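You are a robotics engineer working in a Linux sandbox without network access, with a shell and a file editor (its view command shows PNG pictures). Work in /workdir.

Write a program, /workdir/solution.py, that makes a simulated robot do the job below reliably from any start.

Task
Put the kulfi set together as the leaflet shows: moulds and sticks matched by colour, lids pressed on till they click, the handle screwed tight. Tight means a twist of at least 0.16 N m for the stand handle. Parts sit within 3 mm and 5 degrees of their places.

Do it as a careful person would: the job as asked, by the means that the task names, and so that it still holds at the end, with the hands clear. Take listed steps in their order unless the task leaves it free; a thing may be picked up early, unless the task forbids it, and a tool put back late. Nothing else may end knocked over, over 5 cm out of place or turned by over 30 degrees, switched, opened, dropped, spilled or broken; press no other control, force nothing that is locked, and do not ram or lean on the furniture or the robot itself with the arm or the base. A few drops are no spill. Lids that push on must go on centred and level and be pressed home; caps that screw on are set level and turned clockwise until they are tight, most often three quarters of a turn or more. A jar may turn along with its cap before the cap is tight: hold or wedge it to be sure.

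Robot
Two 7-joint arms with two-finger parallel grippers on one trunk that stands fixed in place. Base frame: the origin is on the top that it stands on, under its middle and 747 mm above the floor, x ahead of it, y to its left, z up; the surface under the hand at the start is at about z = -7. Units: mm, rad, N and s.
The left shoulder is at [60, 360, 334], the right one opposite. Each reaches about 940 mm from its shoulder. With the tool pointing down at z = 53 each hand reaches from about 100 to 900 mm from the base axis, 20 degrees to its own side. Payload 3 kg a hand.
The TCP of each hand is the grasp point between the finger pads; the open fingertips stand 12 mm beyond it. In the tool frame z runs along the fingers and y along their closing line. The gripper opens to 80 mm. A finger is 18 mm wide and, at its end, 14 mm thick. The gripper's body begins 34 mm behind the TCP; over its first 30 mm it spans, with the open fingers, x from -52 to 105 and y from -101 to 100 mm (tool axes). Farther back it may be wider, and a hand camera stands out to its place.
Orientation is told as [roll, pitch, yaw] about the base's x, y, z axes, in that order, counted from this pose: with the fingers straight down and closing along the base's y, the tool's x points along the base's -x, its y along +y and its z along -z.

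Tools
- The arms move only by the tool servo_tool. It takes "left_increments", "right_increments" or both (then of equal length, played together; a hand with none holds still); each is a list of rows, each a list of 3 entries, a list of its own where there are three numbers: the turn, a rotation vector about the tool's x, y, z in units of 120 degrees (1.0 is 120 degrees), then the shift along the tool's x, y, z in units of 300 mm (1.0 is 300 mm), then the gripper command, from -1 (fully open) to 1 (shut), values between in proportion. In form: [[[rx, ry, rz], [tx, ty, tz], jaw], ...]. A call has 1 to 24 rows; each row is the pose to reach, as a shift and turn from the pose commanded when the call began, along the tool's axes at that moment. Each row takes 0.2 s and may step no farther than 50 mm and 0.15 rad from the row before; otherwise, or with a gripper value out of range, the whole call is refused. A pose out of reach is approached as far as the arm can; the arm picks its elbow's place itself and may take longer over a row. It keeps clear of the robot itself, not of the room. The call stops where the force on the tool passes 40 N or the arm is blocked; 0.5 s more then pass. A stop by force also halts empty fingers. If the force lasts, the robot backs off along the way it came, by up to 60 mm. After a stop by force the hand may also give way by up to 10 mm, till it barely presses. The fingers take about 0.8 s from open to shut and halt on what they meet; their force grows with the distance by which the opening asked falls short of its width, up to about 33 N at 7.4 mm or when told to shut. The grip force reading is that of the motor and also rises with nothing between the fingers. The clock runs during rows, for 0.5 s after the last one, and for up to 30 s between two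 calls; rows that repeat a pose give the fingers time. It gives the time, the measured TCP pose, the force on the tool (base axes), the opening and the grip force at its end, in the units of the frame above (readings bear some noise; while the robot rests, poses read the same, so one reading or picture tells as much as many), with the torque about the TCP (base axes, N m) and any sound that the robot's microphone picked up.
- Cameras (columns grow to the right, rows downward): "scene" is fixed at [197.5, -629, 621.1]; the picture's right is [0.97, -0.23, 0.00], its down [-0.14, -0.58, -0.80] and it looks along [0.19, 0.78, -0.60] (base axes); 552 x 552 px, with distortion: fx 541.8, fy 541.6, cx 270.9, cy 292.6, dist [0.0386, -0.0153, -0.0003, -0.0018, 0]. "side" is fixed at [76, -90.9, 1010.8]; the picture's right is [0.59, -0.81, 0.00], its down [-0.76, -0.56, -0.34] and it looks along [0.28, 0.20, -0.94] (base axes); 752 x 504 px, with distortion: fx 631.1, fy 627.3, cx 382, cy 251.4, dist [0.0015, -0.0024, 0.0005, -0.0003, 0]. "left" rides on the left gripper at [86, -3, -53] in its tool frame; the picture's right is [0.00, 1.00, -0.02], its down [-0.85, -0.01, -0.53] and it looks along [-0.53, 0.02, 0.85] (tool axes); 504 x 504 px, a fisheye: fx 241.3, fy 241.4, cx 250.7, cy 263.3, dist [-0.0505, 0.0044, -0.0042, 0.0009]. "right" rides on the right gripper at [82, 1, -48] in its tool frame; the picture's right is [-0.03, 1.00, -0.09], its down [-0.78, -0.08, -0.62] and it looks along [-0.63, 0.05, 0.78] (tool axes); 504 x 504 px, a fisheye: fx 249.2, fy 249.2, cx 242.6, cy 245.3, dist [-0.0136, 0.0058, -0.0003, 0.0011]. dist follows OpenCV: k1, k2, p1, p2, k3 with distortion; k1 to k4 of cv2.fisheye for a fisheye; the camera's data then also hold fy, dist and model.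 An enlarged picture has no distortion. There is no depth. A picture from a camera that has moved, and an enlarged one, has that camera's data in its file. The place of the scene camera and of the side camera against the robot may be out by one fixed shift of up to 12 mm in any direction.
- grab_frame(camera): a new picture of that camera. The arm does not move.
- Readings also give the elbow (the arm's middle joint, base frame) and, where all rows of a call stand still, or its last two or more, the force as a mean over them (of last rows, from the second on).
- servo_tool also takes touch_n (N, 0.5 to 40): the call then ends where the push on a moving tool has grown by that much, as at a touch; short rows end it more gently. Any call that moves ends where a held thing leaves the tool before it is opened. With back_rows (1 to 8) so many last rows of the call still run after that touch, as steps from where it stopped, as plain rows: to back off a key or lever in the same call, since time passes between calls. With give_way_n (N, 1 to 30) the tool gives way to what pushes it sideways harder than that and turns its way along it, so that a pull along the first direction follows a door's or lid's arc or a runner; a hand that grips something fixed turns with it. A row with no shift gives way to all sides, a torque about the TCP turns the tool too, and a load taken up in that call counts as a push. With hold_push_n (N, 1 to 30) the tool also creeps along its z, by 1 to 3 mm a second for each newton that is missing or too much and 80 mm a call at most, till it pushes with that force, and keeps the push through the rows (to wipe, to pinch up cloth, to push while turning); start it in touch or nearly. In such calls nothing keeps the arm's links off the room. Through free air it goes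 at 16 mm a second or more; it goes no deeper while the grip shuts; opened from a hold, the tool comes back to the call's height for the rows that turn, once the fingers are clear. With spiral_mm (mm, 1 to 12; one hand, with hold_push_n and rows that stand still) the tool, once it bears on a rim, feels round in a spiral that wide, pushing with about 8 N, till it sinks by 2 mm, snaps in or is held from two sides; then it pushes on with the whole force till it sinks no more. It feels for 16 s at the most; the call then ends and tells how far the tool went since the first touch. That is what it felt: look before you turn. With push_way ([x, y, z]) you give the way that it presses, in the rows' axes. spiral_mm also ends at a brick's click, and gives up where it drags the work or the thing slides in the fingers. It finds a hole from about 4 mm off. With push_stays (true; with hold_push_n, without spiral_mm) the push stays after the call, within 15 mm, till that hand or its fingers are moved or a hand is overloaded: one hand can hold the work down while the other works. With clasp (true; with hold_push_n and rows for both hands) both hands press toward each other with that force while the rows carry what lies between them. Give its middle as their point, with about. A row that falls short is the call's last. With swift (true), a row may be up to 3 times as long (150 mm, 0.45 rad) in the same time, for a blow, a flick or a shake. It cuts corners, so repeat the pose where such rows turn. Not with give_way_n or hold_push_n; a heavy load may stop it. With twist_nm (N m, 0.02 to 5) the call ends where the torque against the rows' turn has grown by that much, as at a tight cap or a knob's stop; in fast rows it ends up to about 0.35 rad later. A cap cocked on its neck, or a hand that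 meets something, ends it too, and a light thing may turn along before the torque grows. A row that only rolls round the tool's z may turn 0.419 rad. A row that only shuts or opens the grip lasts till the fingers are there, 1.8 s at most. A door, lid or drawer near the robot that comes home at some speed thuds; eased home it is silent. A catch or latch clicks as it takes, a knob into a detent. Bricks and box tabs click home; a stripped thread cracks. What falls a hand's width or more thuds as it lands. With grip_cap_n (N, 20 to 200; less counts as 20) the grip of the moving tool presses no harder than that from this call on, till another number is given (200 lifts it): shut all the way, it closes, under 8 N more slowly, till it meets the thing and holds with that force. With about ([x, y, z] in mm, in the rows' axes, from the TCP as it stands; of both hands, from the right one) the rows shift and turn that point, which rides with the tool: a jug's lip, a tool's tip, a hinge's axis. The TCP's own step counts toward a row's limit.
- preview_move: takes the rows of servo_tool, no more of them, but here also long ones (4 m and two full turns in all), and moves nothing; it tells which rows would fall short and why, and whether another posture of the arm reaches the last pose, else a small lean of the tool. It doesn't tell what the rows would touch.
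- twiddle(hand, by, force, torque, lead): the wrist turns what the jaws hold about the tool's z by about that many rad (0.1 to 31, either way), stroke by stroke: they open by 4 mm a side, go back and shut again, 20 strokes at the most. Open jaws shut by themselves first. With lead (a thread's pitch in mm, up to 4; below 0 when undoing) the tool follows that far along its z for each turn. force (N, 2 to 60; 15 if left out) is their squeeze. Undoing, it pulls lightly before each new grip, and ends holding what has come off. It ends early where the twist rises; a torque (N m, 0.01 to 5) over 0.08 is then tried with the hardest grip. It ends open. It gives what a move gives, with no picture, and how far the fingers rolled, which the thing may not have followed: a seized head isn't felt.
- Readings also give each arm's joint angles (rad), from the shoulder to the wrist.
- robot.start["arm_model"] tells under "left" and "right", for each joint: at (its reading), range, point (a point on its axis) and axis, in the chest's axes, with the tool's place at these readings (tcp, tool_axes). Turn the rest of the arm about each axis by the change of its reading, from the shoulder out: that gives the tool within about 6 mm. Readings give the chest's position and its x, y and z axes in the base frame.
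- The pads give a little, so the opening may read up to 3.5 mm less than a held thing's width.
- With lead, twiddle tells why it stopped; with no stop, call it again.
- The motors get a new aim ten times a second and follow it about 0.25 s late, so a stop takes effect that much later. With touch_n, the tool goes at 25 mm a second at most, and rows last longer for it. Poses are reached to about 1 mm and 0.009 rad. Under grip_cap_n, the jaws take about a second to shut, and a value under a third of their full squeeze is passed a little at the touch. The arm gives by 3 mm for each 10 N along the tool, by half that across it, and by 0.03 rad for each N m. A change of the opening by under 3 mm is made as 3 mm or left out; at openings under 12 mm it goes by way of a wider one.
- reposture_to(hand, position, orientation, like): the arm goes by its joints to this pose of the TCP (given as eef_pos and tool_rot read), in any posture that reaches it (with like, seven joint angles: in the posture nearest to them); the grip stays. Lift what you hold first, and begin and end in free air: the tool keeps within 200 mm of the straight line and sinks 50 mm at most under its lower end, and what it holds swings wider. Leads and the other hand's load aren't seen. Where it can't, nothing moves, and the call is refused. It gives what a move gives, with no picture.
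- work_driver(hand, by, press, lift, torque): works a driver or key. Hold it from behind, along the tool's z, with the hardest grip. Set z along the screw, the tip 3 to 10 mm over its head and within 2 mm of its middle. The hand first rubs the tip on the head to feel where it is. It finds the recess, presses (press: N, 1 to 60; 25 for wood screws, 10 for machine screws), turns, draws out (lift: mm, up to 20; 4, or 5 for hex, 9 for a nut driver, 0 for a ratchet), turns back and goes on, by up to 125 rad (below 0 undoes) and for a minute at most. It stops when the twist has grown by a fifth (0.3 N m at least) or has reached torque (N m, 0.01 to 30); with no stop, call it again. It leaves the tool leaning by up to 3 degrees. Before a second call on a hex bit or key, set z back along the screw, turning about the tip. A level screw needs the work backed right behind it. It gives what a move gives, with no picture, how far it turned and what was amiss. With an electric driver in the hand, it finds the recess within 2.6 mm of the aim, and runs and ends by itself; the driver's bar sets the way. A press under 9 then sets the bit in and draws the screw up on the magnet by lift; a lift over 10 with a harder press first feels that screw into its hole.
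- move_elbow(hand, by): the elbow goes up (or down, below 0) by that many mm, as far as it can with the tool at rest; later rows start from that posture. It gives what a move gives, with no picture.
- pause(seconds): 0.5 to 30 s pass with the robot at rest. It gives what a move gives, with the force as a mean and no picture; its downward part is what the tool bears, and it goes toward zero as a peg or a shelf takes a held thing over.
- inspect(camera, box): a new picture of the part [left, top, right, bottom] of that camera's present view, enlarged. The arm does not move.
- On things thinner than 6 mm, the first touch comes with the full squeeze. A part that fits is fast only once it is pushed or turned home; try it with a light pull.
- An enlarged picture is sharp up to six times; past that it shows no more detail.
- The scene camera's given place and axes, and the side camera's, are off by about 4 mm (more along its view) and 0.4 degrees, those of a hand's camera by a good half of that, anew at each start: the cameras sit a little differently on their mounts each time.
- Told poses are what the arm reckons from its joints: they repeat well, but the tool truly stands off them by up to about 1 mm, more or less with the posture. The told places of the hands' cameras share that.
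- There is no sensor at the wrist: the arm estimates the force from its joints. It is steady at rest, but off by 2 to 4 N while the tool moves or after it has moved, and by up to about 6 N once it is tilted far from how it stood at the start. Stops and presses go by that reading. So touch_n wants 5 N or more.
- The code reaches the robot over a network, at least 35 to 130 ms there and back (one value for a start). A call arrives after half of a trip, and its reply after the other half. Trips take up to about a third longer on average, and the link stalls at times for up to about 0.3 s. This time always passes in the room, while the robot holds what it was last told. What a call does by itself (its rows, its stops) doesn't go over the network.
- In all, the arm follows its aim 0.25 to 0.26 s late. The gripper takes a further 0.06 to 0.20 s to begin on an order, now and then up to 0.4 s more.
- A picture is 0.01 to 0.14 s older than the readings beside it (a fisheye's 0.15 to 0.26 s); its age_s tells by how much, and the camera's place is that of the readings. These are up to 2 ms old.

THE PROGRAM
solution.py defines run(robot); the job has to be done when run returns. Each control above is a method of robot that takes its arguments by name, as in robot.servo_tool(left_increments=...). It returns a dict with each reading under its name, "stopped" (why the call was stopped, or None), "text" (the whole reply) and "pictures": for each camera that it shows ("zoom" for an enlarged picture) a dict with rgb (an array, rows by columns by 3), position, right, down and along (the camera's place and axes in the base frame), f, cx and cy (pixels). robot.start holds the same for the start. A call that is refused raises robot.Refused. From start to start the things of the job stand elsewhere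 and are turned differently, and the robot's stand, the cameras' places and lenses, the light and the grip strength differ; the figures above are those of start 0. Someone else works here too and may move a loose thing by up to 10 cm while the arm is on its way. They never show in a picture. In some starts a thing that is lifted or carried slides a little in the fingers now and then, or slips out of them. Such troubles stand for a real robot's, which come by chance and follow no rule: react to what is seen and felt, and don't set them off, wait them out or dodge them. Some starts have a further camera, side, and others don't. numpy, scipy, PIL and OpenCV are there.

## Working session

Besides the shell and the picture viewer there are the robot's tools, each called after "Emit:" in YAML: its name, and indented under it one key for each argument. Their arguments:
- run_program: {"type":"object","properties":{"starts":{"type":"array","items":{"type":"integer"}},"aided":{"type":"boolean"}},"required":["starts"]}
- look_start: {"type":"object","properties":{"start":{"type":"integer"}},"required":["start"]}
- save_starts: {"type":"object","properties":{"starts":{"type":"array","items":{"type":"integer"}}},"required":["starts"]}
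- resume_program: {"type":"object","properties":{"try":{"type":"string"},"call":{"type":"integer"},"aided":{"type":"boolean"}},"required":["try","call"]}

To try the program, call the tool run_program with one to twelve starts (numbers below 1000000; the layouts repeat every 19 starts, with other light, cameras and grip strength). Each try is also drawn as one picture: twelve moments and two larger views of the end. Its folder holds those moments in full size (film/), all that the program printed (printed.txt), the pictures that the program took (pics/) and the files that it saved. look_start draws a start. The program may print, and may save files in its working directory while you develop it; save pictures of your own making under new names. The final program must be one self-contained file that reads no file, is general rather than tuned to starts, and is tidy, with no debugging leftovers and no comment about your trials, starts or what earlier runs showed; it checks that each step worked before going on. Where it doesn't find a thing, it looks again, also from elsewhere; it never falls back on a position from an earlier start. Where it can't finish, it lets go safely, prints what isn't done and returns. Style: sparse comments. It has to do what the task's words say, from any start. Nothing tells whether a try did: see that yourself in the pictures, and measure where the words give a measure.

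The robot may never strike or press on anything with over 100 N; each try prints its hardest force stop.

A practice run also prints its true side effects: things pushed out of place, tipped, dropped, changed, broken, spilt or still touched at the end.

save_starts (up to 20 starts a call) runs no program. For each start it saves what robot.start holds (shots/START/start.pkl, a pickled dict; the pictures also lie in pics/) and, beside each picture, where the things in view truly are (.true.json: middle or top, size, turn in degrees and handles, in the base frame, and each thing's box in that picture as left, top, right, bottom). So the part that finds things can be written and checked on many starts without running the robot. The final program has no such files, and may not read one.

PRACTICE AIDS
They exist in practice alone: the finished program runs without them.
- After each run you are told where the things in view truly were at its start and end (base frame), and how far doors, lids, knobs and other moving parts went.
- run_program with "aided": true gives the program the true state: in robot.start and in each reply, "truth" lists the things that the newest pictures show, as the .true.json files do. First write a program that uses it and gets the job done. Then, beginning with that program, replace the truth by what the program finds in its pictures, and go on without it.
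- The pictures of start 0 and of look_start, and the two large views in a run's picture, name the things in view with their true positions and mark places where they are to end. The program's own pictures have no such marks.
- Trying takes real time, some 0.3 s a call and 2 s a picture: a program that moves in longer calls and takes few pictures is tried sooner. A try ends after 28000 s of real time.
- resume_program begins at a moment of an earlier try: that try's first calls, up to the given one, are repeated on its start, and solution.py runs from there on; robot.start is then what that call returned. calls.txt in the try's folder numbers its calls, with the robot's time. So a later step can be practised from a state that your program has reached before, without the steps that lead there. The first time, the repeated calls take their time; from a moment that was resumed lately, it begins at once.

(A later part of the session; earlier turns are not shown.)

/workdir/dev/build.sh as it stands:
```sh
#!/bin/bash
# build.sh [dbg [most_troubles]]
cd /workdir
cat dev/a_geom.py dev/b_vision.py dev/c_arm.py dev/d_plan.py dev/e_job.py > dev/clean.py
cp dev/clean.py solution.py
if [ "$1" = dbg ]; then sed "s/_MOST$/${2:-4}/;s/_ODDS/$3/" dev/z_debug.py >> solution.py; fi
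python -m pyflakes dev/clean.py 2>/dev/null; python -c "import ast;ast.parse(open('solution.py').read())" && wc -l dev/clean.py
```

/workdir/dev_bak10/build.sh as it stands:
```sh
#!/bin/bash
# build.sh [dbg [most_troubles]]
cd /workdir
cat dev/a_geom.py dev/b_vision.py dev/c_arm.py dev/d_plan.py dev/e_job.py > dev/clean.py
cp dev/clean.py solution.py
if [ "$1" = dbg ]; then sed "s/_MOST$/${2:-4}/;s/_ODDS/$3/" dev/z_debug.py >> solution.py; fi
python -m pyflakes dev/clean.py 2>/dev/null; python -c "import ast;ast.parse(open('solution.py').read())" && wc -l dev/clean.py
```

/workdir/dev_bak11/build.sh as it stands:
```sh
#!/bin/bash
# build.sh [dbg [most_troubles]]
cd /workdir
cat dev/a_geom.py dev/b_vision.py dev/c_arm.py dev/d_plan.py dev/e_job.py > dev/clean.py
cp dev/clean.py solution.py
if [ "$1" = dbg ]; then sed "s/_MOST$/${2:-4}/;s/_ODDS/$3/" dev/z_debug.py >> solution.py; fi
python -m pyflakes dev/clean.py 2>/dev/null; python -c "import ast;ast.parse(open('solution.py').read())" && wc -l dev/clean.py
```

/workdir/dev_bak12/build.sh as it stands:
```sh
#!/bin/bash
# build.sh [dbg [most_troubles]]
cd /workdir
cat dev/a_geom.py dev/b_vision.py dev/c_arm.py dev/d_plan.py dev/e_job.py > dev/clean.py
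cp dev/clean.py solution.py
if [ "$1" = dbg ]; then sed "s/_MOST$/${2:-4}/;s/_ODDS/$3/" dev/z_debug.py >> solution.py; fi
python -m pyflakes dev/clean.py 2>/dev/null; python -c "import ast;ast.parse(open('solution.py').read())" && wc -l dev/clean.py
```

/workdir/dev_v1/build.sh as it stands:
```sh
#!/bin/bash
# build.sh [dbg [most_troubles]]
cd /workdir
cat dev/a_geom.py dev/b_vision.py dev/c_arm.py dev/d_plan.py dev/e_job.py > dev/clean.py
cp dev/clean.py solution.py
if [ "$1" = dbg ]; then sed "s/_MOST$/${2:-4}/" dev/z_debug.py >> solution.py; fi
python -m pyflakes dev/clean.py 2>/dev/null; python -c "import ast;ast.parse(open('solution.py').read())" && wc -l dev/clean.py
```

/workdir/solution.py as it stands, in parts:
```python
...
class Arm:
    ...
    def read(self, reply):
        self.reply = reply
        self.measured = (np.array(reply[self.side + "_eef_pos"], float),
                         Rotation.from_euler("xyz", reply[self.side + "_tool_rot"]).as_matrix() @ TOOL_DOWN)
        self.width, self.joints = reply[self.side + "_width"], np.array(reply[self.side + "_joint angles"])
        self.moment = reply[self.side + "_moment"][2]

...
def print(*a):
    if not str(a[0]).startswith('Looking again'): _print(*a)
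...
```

Emit:
run_program:
  starts: [223,242,261,240,231,230,236]
  aided: true

```text
start 223: the program ran to its end; ended at 345 s after 181 calls; force stops 0; side effects: none; picture: runs/059_start223/film.png
truly, at the start (base frame, mm): kulfi stand middle [305.0, 163.0, 38.0], turned -81.0 degrees; yellow kulfi mould middle [360.0, 347.0, 41.0], turned -11.0 degrees; yellow kulfi stick middle [439.0, -12.0, 56.0], turned -79.0 degrees; green kulfi mould middle [301.0, 520.0, 41.0], turned 154.0 degrees; green kulfi stick middle [453.0, -93.0, 56.0], turned -79.0 degrees; pink kulfi mould middle [267.0, 353.0, 41.0], turned 146.0 degrees; pink kulfi stick middle [430.0, 28.0, 56.0], turned -79.0 degrees; yellow kulfi mould middle [264.0, 428.0, 41.0], turned 137.0 degrees; yellow kulfi stick middle [461.0, -132.0, 56.0], turned -79.0 degrees; green kulfi mould middle [396.0, 510.0, 41.0], turned 99.0 degrees; green kulfi stick middle [467.0, -173.0, 56.0], turned -79.0 degrees; pink kulfi mould middle [368.0, 432.0, 41.0], turned 157.0 degrees; pink kulfi stick middle [445.0, -53.0, 56.0], turned -79.0 degrees; stand handle middle [455.0, 367.0, 46.0], turned -133.0 degrees; mould lid middle [366.0, -86.0, 9.0], turned -90.0 degrees; mould lid middle [263.0, -38.0, 9.0], turned -95.0 degrees
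truly, at the end (base frame, mm): kulfi stand middle [303.0, 164.0, 38.0], turned -84.0 degrees; yellow kulfi mould middle [360.0, 347.0, 41.0], turned -11.0 degrees; yellow kulfi stick middle [439.0, -12.0, 56.0], turned -79.0 degrees; green kulfi mould middle [301.0, 520.0, 41.0], turned 154.0 degrees; green kulfi stick middle [453.0, -93.0, 56.0], turned -79.0 degrees; pink kulfi mould middle [267.0, 353.0, 41.0], turned 146.0 degrees; pink kulfi stick middle [430.0, 28.0, 56.0], turned -79.0 degrees; yellow kulfi mould middle [264.0, 428.0, 41.0], turned 137.0 degrees; yellow kulfi stick middle [461.0, -132.0, 56.0], turned -79.0 degrees; green kulfi mould middle [396.0, 510.0, 41.0], turned 99.0 degrees; green kulfi stick middle [467.0, -173.0, 56.0], turned -79.0 degrees; pink kulfi mould middle [368.0, 432.0, 41.0], turned 157.0 degrees; pink kulfi stick middle [445.0, -53.0, 56.0], turned -79.0 degrees; stand handle middle [303.0, 164.0, 112.0], turned 58.0 degrees; mould lid middle [366.0, -86.0, 9.0], turned -90.0 degrees; mould lid middle [263.0, -38.0, 9.0], turned -95.0 degrees
stopped early as asked
calls 181 time 344.5

start 242: the program ran to its end; ended at 351 s after 180 calls; force stops 0; side effects: none; picture: runs/059_start242/film.png
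truly, at the start (base frame, mm): kulfi stand middle [305.0, 163.0, 38.0], turned -81.0 degrees; yellow kulfi mould middle [360.0, 347.0, 41.0], turned -11.0 degrees; yellow kulfi stick middle [439.0, -12.0, 56.0], turned -79.0 degrees; green kulfi mould middle [301.0, 520.0, 41.0], turned 154.0 degrees; green kulfi stick middle [453.0, -93.0, 56.0], turned -79.0 degrees; pink kulfi mould middle [267.0, 353.0, 41.0], turned 146.0 degrees; pink kulfi stick middle [430.0, 28.0, 56.0], turned -79.0 degrees; yellow kulfi mould middle [264.0, 428.0, 41.0], turned 137.0 degrees; yellow kulfi stick middle [461.0, -132.0, 56.0], turned -79.0 degrees; green kulfi mould middle [396.0, 510.0, 41.0], turned 99.0 degrees; green kulfi stick middle [467.0, -173.0, 56.0], turned -79.0 degrees; pink kulfi mould middle [368.0, 432.0, 41.0], turned 157.0 degrees; pink kulfi stick middle [445.0, -53.0, 56.0], turned -79.0 degrees; stand handle middle [455.0, 367.0, 46.0], turned -133.0 degrees; mould lid middle [366.0, -86.0, 9.0], turned -90.0 degrees; mould lid middle [263.0, -38.0, 9.0], turned -95.0 degrees
truly, at the end (base frame, mm): kulfi stand middle [304.0, 166.0, 38.0], turned -85.0 degrees; yellow kulfi mould middle [360.0, 347.0, 41.0], turned -11.0 degrees; yellow kulfi stick middle [439.0, -12.0, 56.0], turned -79.0 degrees; green kulfi mould middle [301.0, 520.0, 41.0], turned 154.0 degrees; green kulfi stick middle [453.0, -93.0, 56.0], turned -79.0 degrees; pink kulfi mould middle [267.0, 353.0, 41.0], turned 146.0 degrees; pink kulfi stick middle [430.0, 28.0, 56.0], turned -79.0 degrees; yellow kulfi mould middle [264.0, 428.0, 41.0], turned 137.0 degrees; yellow kulfi stick middle [461.0, -132.0, 56.0], turned -79.0 degrees; green kulfi mould middle [396.0, 510.0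, 41.0], turned 99.0 degrees; green kulfi stick middle [467.0, -173.0, 56.0], turned -79.0 degrees; pink kulfi mould middle [368.0, 432.0, 41.0], turned 157.0 degrees; pink kulfi stick middle [445.0, -53.0, 56.0], turned -79.0 degrees; stand handle middle [304.0, 166.0, 112.0], turned 56.0 degrees; mould lid middle [366.0, -86.0, 9.0], turned -90.0 degrees; mould lid middle [263.0, -38.0, 9.0], turned -95.0 degrees
stopped early as asked
calls 180 time 350.6

start 261: the program ran to its end; ended at 354 s after 181 calls; force stops 0; side effects: none; picture: runs/059_start261/film.png
truly, at the start (base frame, mm): kulfi stand middle [305.0, 163.0, 38.0], turned -81.0 degrees; yellow kulfi mould middle [360.0, 347.0, 41.0], turned -11.0 degrees; yellow kulfi stick middle [439.0, -12.0, 56.0], turned -79.0 degrees; green kulfi mould middle [301.0, 520.0, 41.0], turned 154.0 degrees; green kulfi stick middle [453.0, -93.0, 56.0], turned -79.0 degrees; pink kulfi mould middle [267.0, 353.0, 41.0], turned 146.0 degrees; pink kulfi stick middle [430.0, 28.0, 56.0], turned -79.0 degrees; yellow kulfi mould middle [264.0, 428.0, 41.0], turned 137.0 degrees; yellow kulfi stick middle [461.0, -132.0, 56.0], turned -79.0 degrees; green kulfi mould middle [396.0, 510.0, 41.0], turned 99.0 degrees; green kulfi stick middle [467.0, -173.0, 56.0], turned -79.0 degrees; pink kulfi mould middle [368.0, 432.0, 41.0], turned 157.0 degrees; pink kulfi stick middle [445.0, -53.0, 56.0], turned -79.0 degrees; stand handle middle [455.0, 367.0, 46.0], turned -133.0 degrees; mould lid middle [366.0, -86.0, 9.0], turned -90.0 degrees; mould lid middle [263.0, -38.0, 9.0], turned -95.0 degrees
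truly, at the end (base frame, mm): kulfi stand middle [308.0, 168.0, 38.0], turned -95.0 degrees; yellow kulfi mould middle [360.0, 347.0, 41.0], turned -11.0 degrees; yellow kulfi stick middle [439.0, -12.0, 56.0], turned -79.0 degrees; green kulfi mould middle [301.0, 520.0, 41.0], turned 154.0 degrees; green kulfi stick middle [453.0, -93.0, 56.0], turned -79.0 degrees; pink kulfi mould middle [267.0, 353.0, 41.0], turned 146.0 degrees; pink kulfi stick middle [430.0, 28.0, 56.0], turned -79.0 degrees; yellow kulfi mould middle [264.0, 428.0, 41.0], turned 137.0 degrees; yellow kulfi stick middle [461.0, -132.0, 56.0], turned -79.0 degrees; green kulfi mould middle [396.0, 510.0, 41.0], turned 99.0 degrees; green kulfi stick middle [467.0, -173.0, 56.0], turned -79.0 degrees; pink kulfi mould middle [368.0, 432.0, 41.0], turned 157.0 degrees; pink kulfi stick middle [445.0, -53.0, 56.0], turned -79.0 degrees; stand handle middle [308.0, 168.0, 112.0], turned 45.0 degrees; mould lid middle [366.0, -86.0, 9.0], turned -90.0 degrees; mould lid middle [263.0, -38.0, 9.0], turned -95.0 degrees
stopped early as asked
calls 181 time 353.1

start 240: the program ran to its end; ended at 353 s after 184 calls; force stops 0; side effects: none; picture: runs/059_start240/film.png
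truly, at the start (base frame, mm): kulfi stand middle [386.0, 130.0, 34.0], turned -89.0 degrees; yellow kulfi mould middle [371.0, -29.0, 37.0], turned 92.0 degrees; yellow kulfi stick middle [539.0, 465.0, 52.0], turned -100.0 degrees; green kulfi mould middle [368.0, -218.0, 37.0], turned 99.0 degrees; green kulfi stick middle [525.0, 385.0, 52.0], turned -100.0 degrees; pink kulfi mould middle [276.0, -210.0, 37.0], turned 48.0 degrees; pink kulfi stick middle [546.0, 506.0, 52.0], turned -100.0 degrees; yellow kulfi mould middle [289.0, -37.0, 37.0], turned -145.0 degrees; yellow kulfi stick middle [519.0, 344.0, 52.0], turned -100.0 degrees; green kulfi mould middle [345.0, -136.0, 37.0], turned -163.0 degrees; green kulfi stick middle [512.0, 304.0, 52.0], turned -100.0 degrees; pink kulfi mould middle [283.0, -136.0, 37.0], turned -43.0 degrees; pink kulfi stick middle [533.0, 424.0, 52.0], turned -100.0 degrees; stand handle middle [432.0, -182.0, 42.0], turned -148.0 degrees; mould lid middle [439.0, 401.0, 5.0], turned -38.0 degrees; mould lid middle [377.0, 519.0, 5.0], turned -109.0 degrees
truly, at the end (base frame, mm): kulfi stand middle [386.0, 129.0, 34.0], turned -90.0 degrees; yellow kulfi mould middle [371.0, -29.0, 37.0], turned 92.0 degrees; yellow kulfi stick middle [539.0, 465.0, 52.0], turned -100.0 degrees; green kulfi mould middle [368.0, -218.0, 37.0], turned 99.0 degrees; green kulfi stick middle [525.0, 385.0, 52.0], turned -100.0 degrees; pink kulfi mould middle [276.0, -210.0, 37.0], turned 48.0 degrees; pink kulfi stick middle [546.0, 506.0, 52.0], turned -100.0 degrees; yellow kulfi mould middle [289.0, -37.0, 37.0], turned -145.0 degrees; yellow kulfi stick middle [519.0, 344.0, 52.0], turned -100.0 degrees; green kulfi mould middle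 [345.0, -136.0, 37.0], turned -163.0 degrees; green kulfi stick middle [512.0, 304.0, 52.0], turned -100.0 degrees; pink kulfi mould middle [283.0, -136.0, 37.0], turned -43.0 degrees; pink kulfi stick middle [533.0, 424.0, 52.0], turned -100.0 degrees; stand handle middle [386.0, 129.0, 107.0], turned -165.0 degrees; mould lid middle [439.0, 401.0, 5.0], turned -38.0 degrees; mould lid middle [377.0, 519.0, 5.0], turned -109.0 degrees
stopped early as asked
calls 184 time 352.2

start 231: the program ran to its end; ended at 337 s after 171 calls; force stops 0; side effects: none; picture: runs/059_start231/film.png
truly, at the start (base frame, mm): kulfi stand middle [322.0, 139.0, 33.0], turned -73.0 degrees; yellow kulfi mould middle [290.0, 348.0, 36.0], turned -11.0 degrees; yellow kulfi stick middle [444.0, -69.0, 51.0], turned -90.0 degrees; green kulfi mould middle [367.0, 334.0, 36.0], turned 129.0 degrees; green kulfi stick middle [442.0, -151.0, 51.0], turned -90.0 degrees; pink kulfi mould middle [401.0, 451.0, 36.0], turned -125.0 degrees; pink kulfi stick middle [443.0, -28.0, 51.0], turned -90.0 degrees; yellow kulfi mould middle [345.0, 528.0, 36.0], turned -57.0 degrees; yellow kulfi stick middle [443.0, -192.0, 51.0], turned -90.0 degrees; green kulfi mould middle [331.0, 396.0, 36.0], turned 33.0 degrees; green kulfi stick middle [444.0, -235.0, 51.0], turned -90.0 degrees; pink kulfi mould middle [408.0, 523.0, 36.0], turned 121.0 degrees; pink kulfi stick middle [443.0, -108.0, 51.0], turned -90.0 degrees; stand handle middle [478.0, 382.0, 41.0], turned 0.0 degrees; mould lid middle [346.0, -111.0, 4.0], turned -14.0 degrees; mould lid middle [274.0, -25.0, 4.0], turned -118.0 degrees
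truly, at the end (base frame, mm): kulfi stand middle [322.0, 140.0, 33.0], turned -73.0 degrees; yellow kulfi mould middle [290.0, 348.0, 36.0], turned -11.0 degrees; yellow kulfi stick middle [444.0, -69.0, 51.0], turned -90.0 degrees; green kulfi mould middle [367.0, 334.0, 36.0], turned 129.0 degrees; green kulfi stick middle [442.0, -151.0, 51.0], turned -90.0 degrees; pink kulfi mould middle [401.0, 451.0, 36.0], turned -125.0 degrees; pink kulfi stick middle [443.0, -28.0, 51.0], turned -90.0 degrees; yellow kulfi mould middle [345.0, 528.0, 36.0], turned -57.0 degrees; yellow kulfi stick middle [443.0, -192.0, 51.0], turned -90.0 degrees; green kulfi mould middle [331.0, 396.0, 36.0], turned 33.0 degrees; green kulfi stick middle [444.0, -235.0, 51.0], turned -90.0 degrees; pink kulfi mould middle [408.0, 523.0, 36.0], turned 121.0 degrees; pink kulfi stick middle [443.0, -108.0, 51.0], turned -90.0 degrees; stand handle middle [322.0, 140.0, 108.0], turned -107.0 degrees; mould lid middle [346.0, -111.0, 4.0], turned -14.0 degrees; mould lid middle [274.0, -25.0, 4.0], turned -118.0 degrees
stopped early as asked
calls 171 time 337.0

start 230: the program ran to its end; ended at 577 s after 348 calls; force stops 0; side effects: none; picture: runs/059_start230/film.png
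truly, at the start (base frame, mm): kulfi stand middle [389.0, 212.0, 46.0], turned -69.0 degrees; yellow kulfi mould middle [406.0, 463.0, 48.0], turned -60.0 degrees; yellow kulfi stick middle [446.0, -23.0, 66.0], turned -89.0 degrees; green kulfi mould middle [310.0, 484.0, 48.0], turned -74.0 degrees; green kulfi stick middle [448.0, -117.0, 66.0], turned -89.0 degrees; pink kulfi mould middle [277.0, 568.0, 48.0], turned -70.0 degrees; pink kulfi stick middle [445.0, 24.0, 66.0], turned -89.0 degrees; yellow kulfi mould middle [315.0, 391.0, 48.0], turned -79.0 degrees; yellow kulfi stick middle [449.0, -165.0, 66.0], turned -89.0 degrees; green kulfi mould middle [378.0, 579.0, 48.0], turned -92.0 degrees; green kulfi stick middle [450.0, -212.0, 66.0], turned -89.0 degrees; pink kulfi mould middle [380.0, 376.0, 48.0], turned -131.0 degrees; pink kulfi stick middle [447.0, -70.0, 66.0], turned -89.0 degrees; stand handle middle [485.0, 441.0, 54.0], turned -81.0 degrees; mould lid middle [326.0, -91.0, 13.0], turned -115.0 degrees; mould lid middle [235.0, -7.0, 13.0], turned 151.0 degrees
truly, at the end (base frame, mm): kulfi stand middle [389.0, 212.0, 46.0], turned -69.0 degrees; yellow kulfi mould middle [459.0, 485.0, 48.0], turned -59.0 degrees; yellow kulfi stick middle [446.0, -23.0, 66.0], turned -89.0 degrees; green kulfi mould middle [310.0, 484.0, 48.0], turned -74.0 degrees; green kulfi stick middle [448.0, -117.0, 66.0], turned -89.0 degrees; pink kulfi mould middle [277.0, 568.0, 48.0], turned -70.0 degrees; pink kulfi stick middle [445.0, 24.0, 66.0], turned -89.0 degrees; yellow kulfi mould middle [315.0, 391.0, 48.0], turned -79.0 degrees; yellow kulfi stick middle [449.0, -165.0, 66.0], turned -89.0 degrees; green kulfi mould middle [378.0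, 579.0, 48.0], turned -92.0 degrees; green kulfi stick middle [450.0, -212.0, 66.0], turned -89.0 degrees; pink kulfi mould middle [380.0, 376.0, 48.0], turned -131.0 degrees; pink kulfi stick middle [447.0, -70.0, 66.0], turned -89.0 degrees; stand handle middle [389.0, 212.0, 130.0], turned 115.0 degrees; mould lid middle [326.0, -91.0, 13.0], turned -115.0 degrees; mould lid middle [235.0, -7.0, 13.0], turned 151.0 degrees
stopped early as asked
calls 348 time 576.6

start 236: the program ran to its end; ended at 359 s after 184 calls; force stops 0; side effects: none; picture: runs/059_start236/film.png
truly, at the start (base frame, mm): kulfi stand middle [338.0, 164.0, 43.0], turned -103.0 degrees; yellow kulfi mould middle [372.0, 440.0, 46.0], turned -113.0 degrees; yellow kulfi stick middle [458.0, -45.0, 63.0], turned -89.0 degrees; green kulfi mould middle [304.0, 569.0, 46.0], turned 165.0 degrees; green kulfi stick middle [456.0, -135.0, 63.0], turned -89.0 degrees; pink kulfi mould middle [430.0, 520.0, 46.0], turned -21.0 degrees; pink kulfi stick middle [456.0, 0.0, 63.0], turned -89.0 degrees; yellow kulfi mould middle [305.0, 467.0, 46.0], turned 15.0 degrees; yellow kulfi stick middle [459.0, -182.0, 63.0], turned -89.0 degrees; green kulfi mould middle [360.0, 351.0, 46.0], turned 44.0 degrees; green kulfi stick middle [460.0, -227.0, 63.0], turned -89.0 degrees; pink kulfi mould middle [264.0, 362.0, 46.0], turned 76.0 degrees; pink kulfi stick middle [457.0, -89.0, 63.0], turned -89.0 degrees; stand handle middle [456.0, 379.0, 51.0], turned 148.0 degrees; mould lid middle [360.0, -95.0, 11.0], turned 160.0 degrees; mould lid middle [250.0, -32.0, 11.0], turned -68.0 degrees
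truly, at the end (base frame, mm): kulfi stand middle [337.0, 165.0, 43.0], turned -104.0 degrees; yellow kulfi mould middle [372.0, 440.0, 46.0], turned -113.0 degrees; yellow kulfi stick middle [458.0, -45.0, 63.0], turned -89.0 degrees; green kulfi mould middle [304.0, 569.0, 46.0], turned 165.0 degrees; green kulfi stick middle [456.0, -135.0, 63.0], turned -89.0 degrees; pink kulfi mould middle [430.0, 520.0, 46.0], turned -21.0 degrees; pink kulfi stick middle [456.0, 0.0, 63.0], turned -89.0 degrees; yellow kulfi mould middle [305.0, 467.0, 46.0], turned 15.0 degrees; yellow kulfi stick middle [459.0, -182.0, 63.0], turned -89.0 degrees; green kulfi mould middle [360.0, 351.0, 46.0], turned 44.0 degrees; green kulfi stick middle [460.0, -227.0, 63.0], turned -89.0 degrees; pink kulfi mould middle [264.0, 362.0, 46.0], turned 76.0 degrees; pink kulfi stick middle [457.0, -89.0, 63.0], turned -89.0 degrees; stand handle middle [337.0, 165.0, 125.0], turned 97.0 degrees; mould lid middle [360.0, -95.0, 11.0], turned 160.0 degrees; mould lid middle [250.0, -32.0, 11.0], turned -68.0 degrees
stopped early as asked
calls 184 time 358.4
```

```bash
cd /workdir && for r in runs/059_*; do echo "$r: $(grep -E "WRING|twiddle|TROUBLE|BOOK|crack" $r/log.txt | sed -E 's/^\[[0-9]+ [0-9]+s\] *//; s/!! twiddle//; s/the twist at the wrist rose to the torque asked for/T/; s/fingers rolled: //; s/ tilt.*//' | tr '\n' ';' | tr -s ' ')"; done
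```

```text
runs/059_start223:  ['12.008']; ['12.008']; T ['2.88'];WRING 0.26 [-84.0, 62.0];WRING 0.27 [-84.0, 59.0];WRING 0.3 [-84.0, 58.0];BOOK blue handle home [ 0.1 -0.8 0.4];
runs/059_start230: TROUBLE the blue handle slipped out of the fingers;BOOK blue handle loose [ 97.2 229.1 -76.5];TROUBLE the hand met something beside the blue handle;BOOK blue handle loose [ 97.5 228.5 -76.8]; ['12.008']; T ['9.46'];WRING 0.29 [-69.0, 119.0];WRING 0.28 [-69.0, 117.0];WRING 0.29 [-69.0, 115.0];BOOK blue handle home [-0.9 -0.7 -0.1];BOOK yellow mould loose [ 27. 219.5 -4.7];
runs/059_start231:  ['12.008']; ['12.008']; T ['2.164'];WRING 0.34 [-73.0, -107.0];BOOK blue handle home [-0. -1. 0.4];
runs/059_start236:  ['12.008']; ['12.008']; T ['1.117'];WRING 0.28 [-104.0, 101.0];WRING 0.28 [-104.0, 99.0];WRING 0.3 [-104.0, 97.0];BOOK blue handle home [-0.8 0.1 0.6];
runs/059_start240:  ['12.008']; ['12.008']; T ['1.92'];WRING 0.25 [-89.0, -161.0];WRING 0.32 [-89.0, -164.0];WRING 0.5 [-90.0, -165.0];BOOK blue handle home [-0.1 0.8 0.4];
runs/059_start242:  ['12.008']; ['12.008']; T ['3.037'];WRING 0.29 [-84.0, 59.0];WRING 0.29 [-84.0, 56.0];WRING 0.38 [-85.0, 56.0];BOOK blue handle home [ 0.2 -0.8 0.4];
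runs/059_start261:  ['12.008']; ['12.008']; T ['3.316'];WRING 0.29 [-95.0, 48.0];WRING 0.28 [-95.0, 46.0];WRING 0.45 [-95.0, 45.0];BOOK blue handle home [-2.6 1. 0.7];
```

```bash
cd /workdir && dev/build.sh && cp solution.py final_v4.py; awk 'length>120' solution.py | wc -l; grep -n -i -E "truth|pickle|open\(|imwrite|debug|trial|todo|earlier|start [0-9]" solution.py; grep -n "print(" solution.py; python - <<'E'
import ast,re
s=open('/workdir/solution.py').read(); t=ast.parse(s)
names=[n.name for n in ast.walk(t) if isinstance(n,(ast.FunctionDef,ast.ClassDef))]
names+=[x.id for n in t.body if isinstance(n,ast.Assign) for tg in n.targets for x in ast.walk(tg) if isinstance(x,ast.Name)]
names+=[a.asname or a.name for n in t.body if isinstance(n,(ast.Import,ast.ImportFrom)) for a in n.names]
print('unused:',[n for n in set(names) if len(re.findall(r'\b'+n+r'\b',s))<2 and not n.startswith('__')])
E
sed -n '/def screw_tight/,/def assemble/p' solution.py
```

```text
2102 dev/clean.py
0
587:        self.earlier = background and PartSearch(model, background, [])
646:        return score - np.maximum(self.earlier.score(heads, axes) - 0.3, 0) if self.earlier else score
966:        The force is only an estimate, so an earlier touch has to be felt twice.
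2074:                        print(f"While leaving: {trouble}.")
2090:                print(f"Looking again: {trouble}.")
2095:            print("Not done: the stand could not be measured, so no part is fitted.")
2098:        print(f"Not done: {', '.join(missing)}." if missing else "The kulfi set is assembled.")
unused: []
    def screw_tight(self, arm):
        upright = turn(swing(arm.axes[:, 2], -UP)) @ arm.axes
        knob = arm.carried().foot[2] + GRIP_SITES["handle"][0][0] * self.stand.scale + PAD_MIDDLE
        centred = np.r_[self.stand.foot[:2], knob]
        arm.held = None
        if np.linalg.norm(centred - arm.place) > 2 or arm.axes[2, 2] > -np.cos(0.03):
            arm.set_jaws(arm.grip.width + GRASP_PLAY)
            arm.move(centred, upright, 10)
        for _ in range(5):
            stop = arm.twiddle(12, 1.5 * TIGHT_TWIST)
            arm.set_jaws(arm.grip.width + 2 * GRASP_PLAY)
            tight = "torque asked" in stop and self.prove_tight(arm)
            if tight or (stop and "torque asked" not in stop):
                break
        if tight:
            self.secured.add(("handle", None))
        else:
            arm.move(arm.place, upright)
        arm.move(arm.place + 45 * UP, step=15)

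    def prove_tight(self, arm):
        """Turns the handle on till it bears twice the twist asked for, or steadily more than it on a slipping stand."""
        twists = []
        for _ in range(8):
            twists.append(arm.wring(2.3 * TIGHT_TWIST))
            if twists[-1] > 2 * TIGHT_TWIST or sum(twist > 1.2 * TIGHT_TWIST for twist in twists) == 3:
                return True
        return False

    def assemble(self):
```

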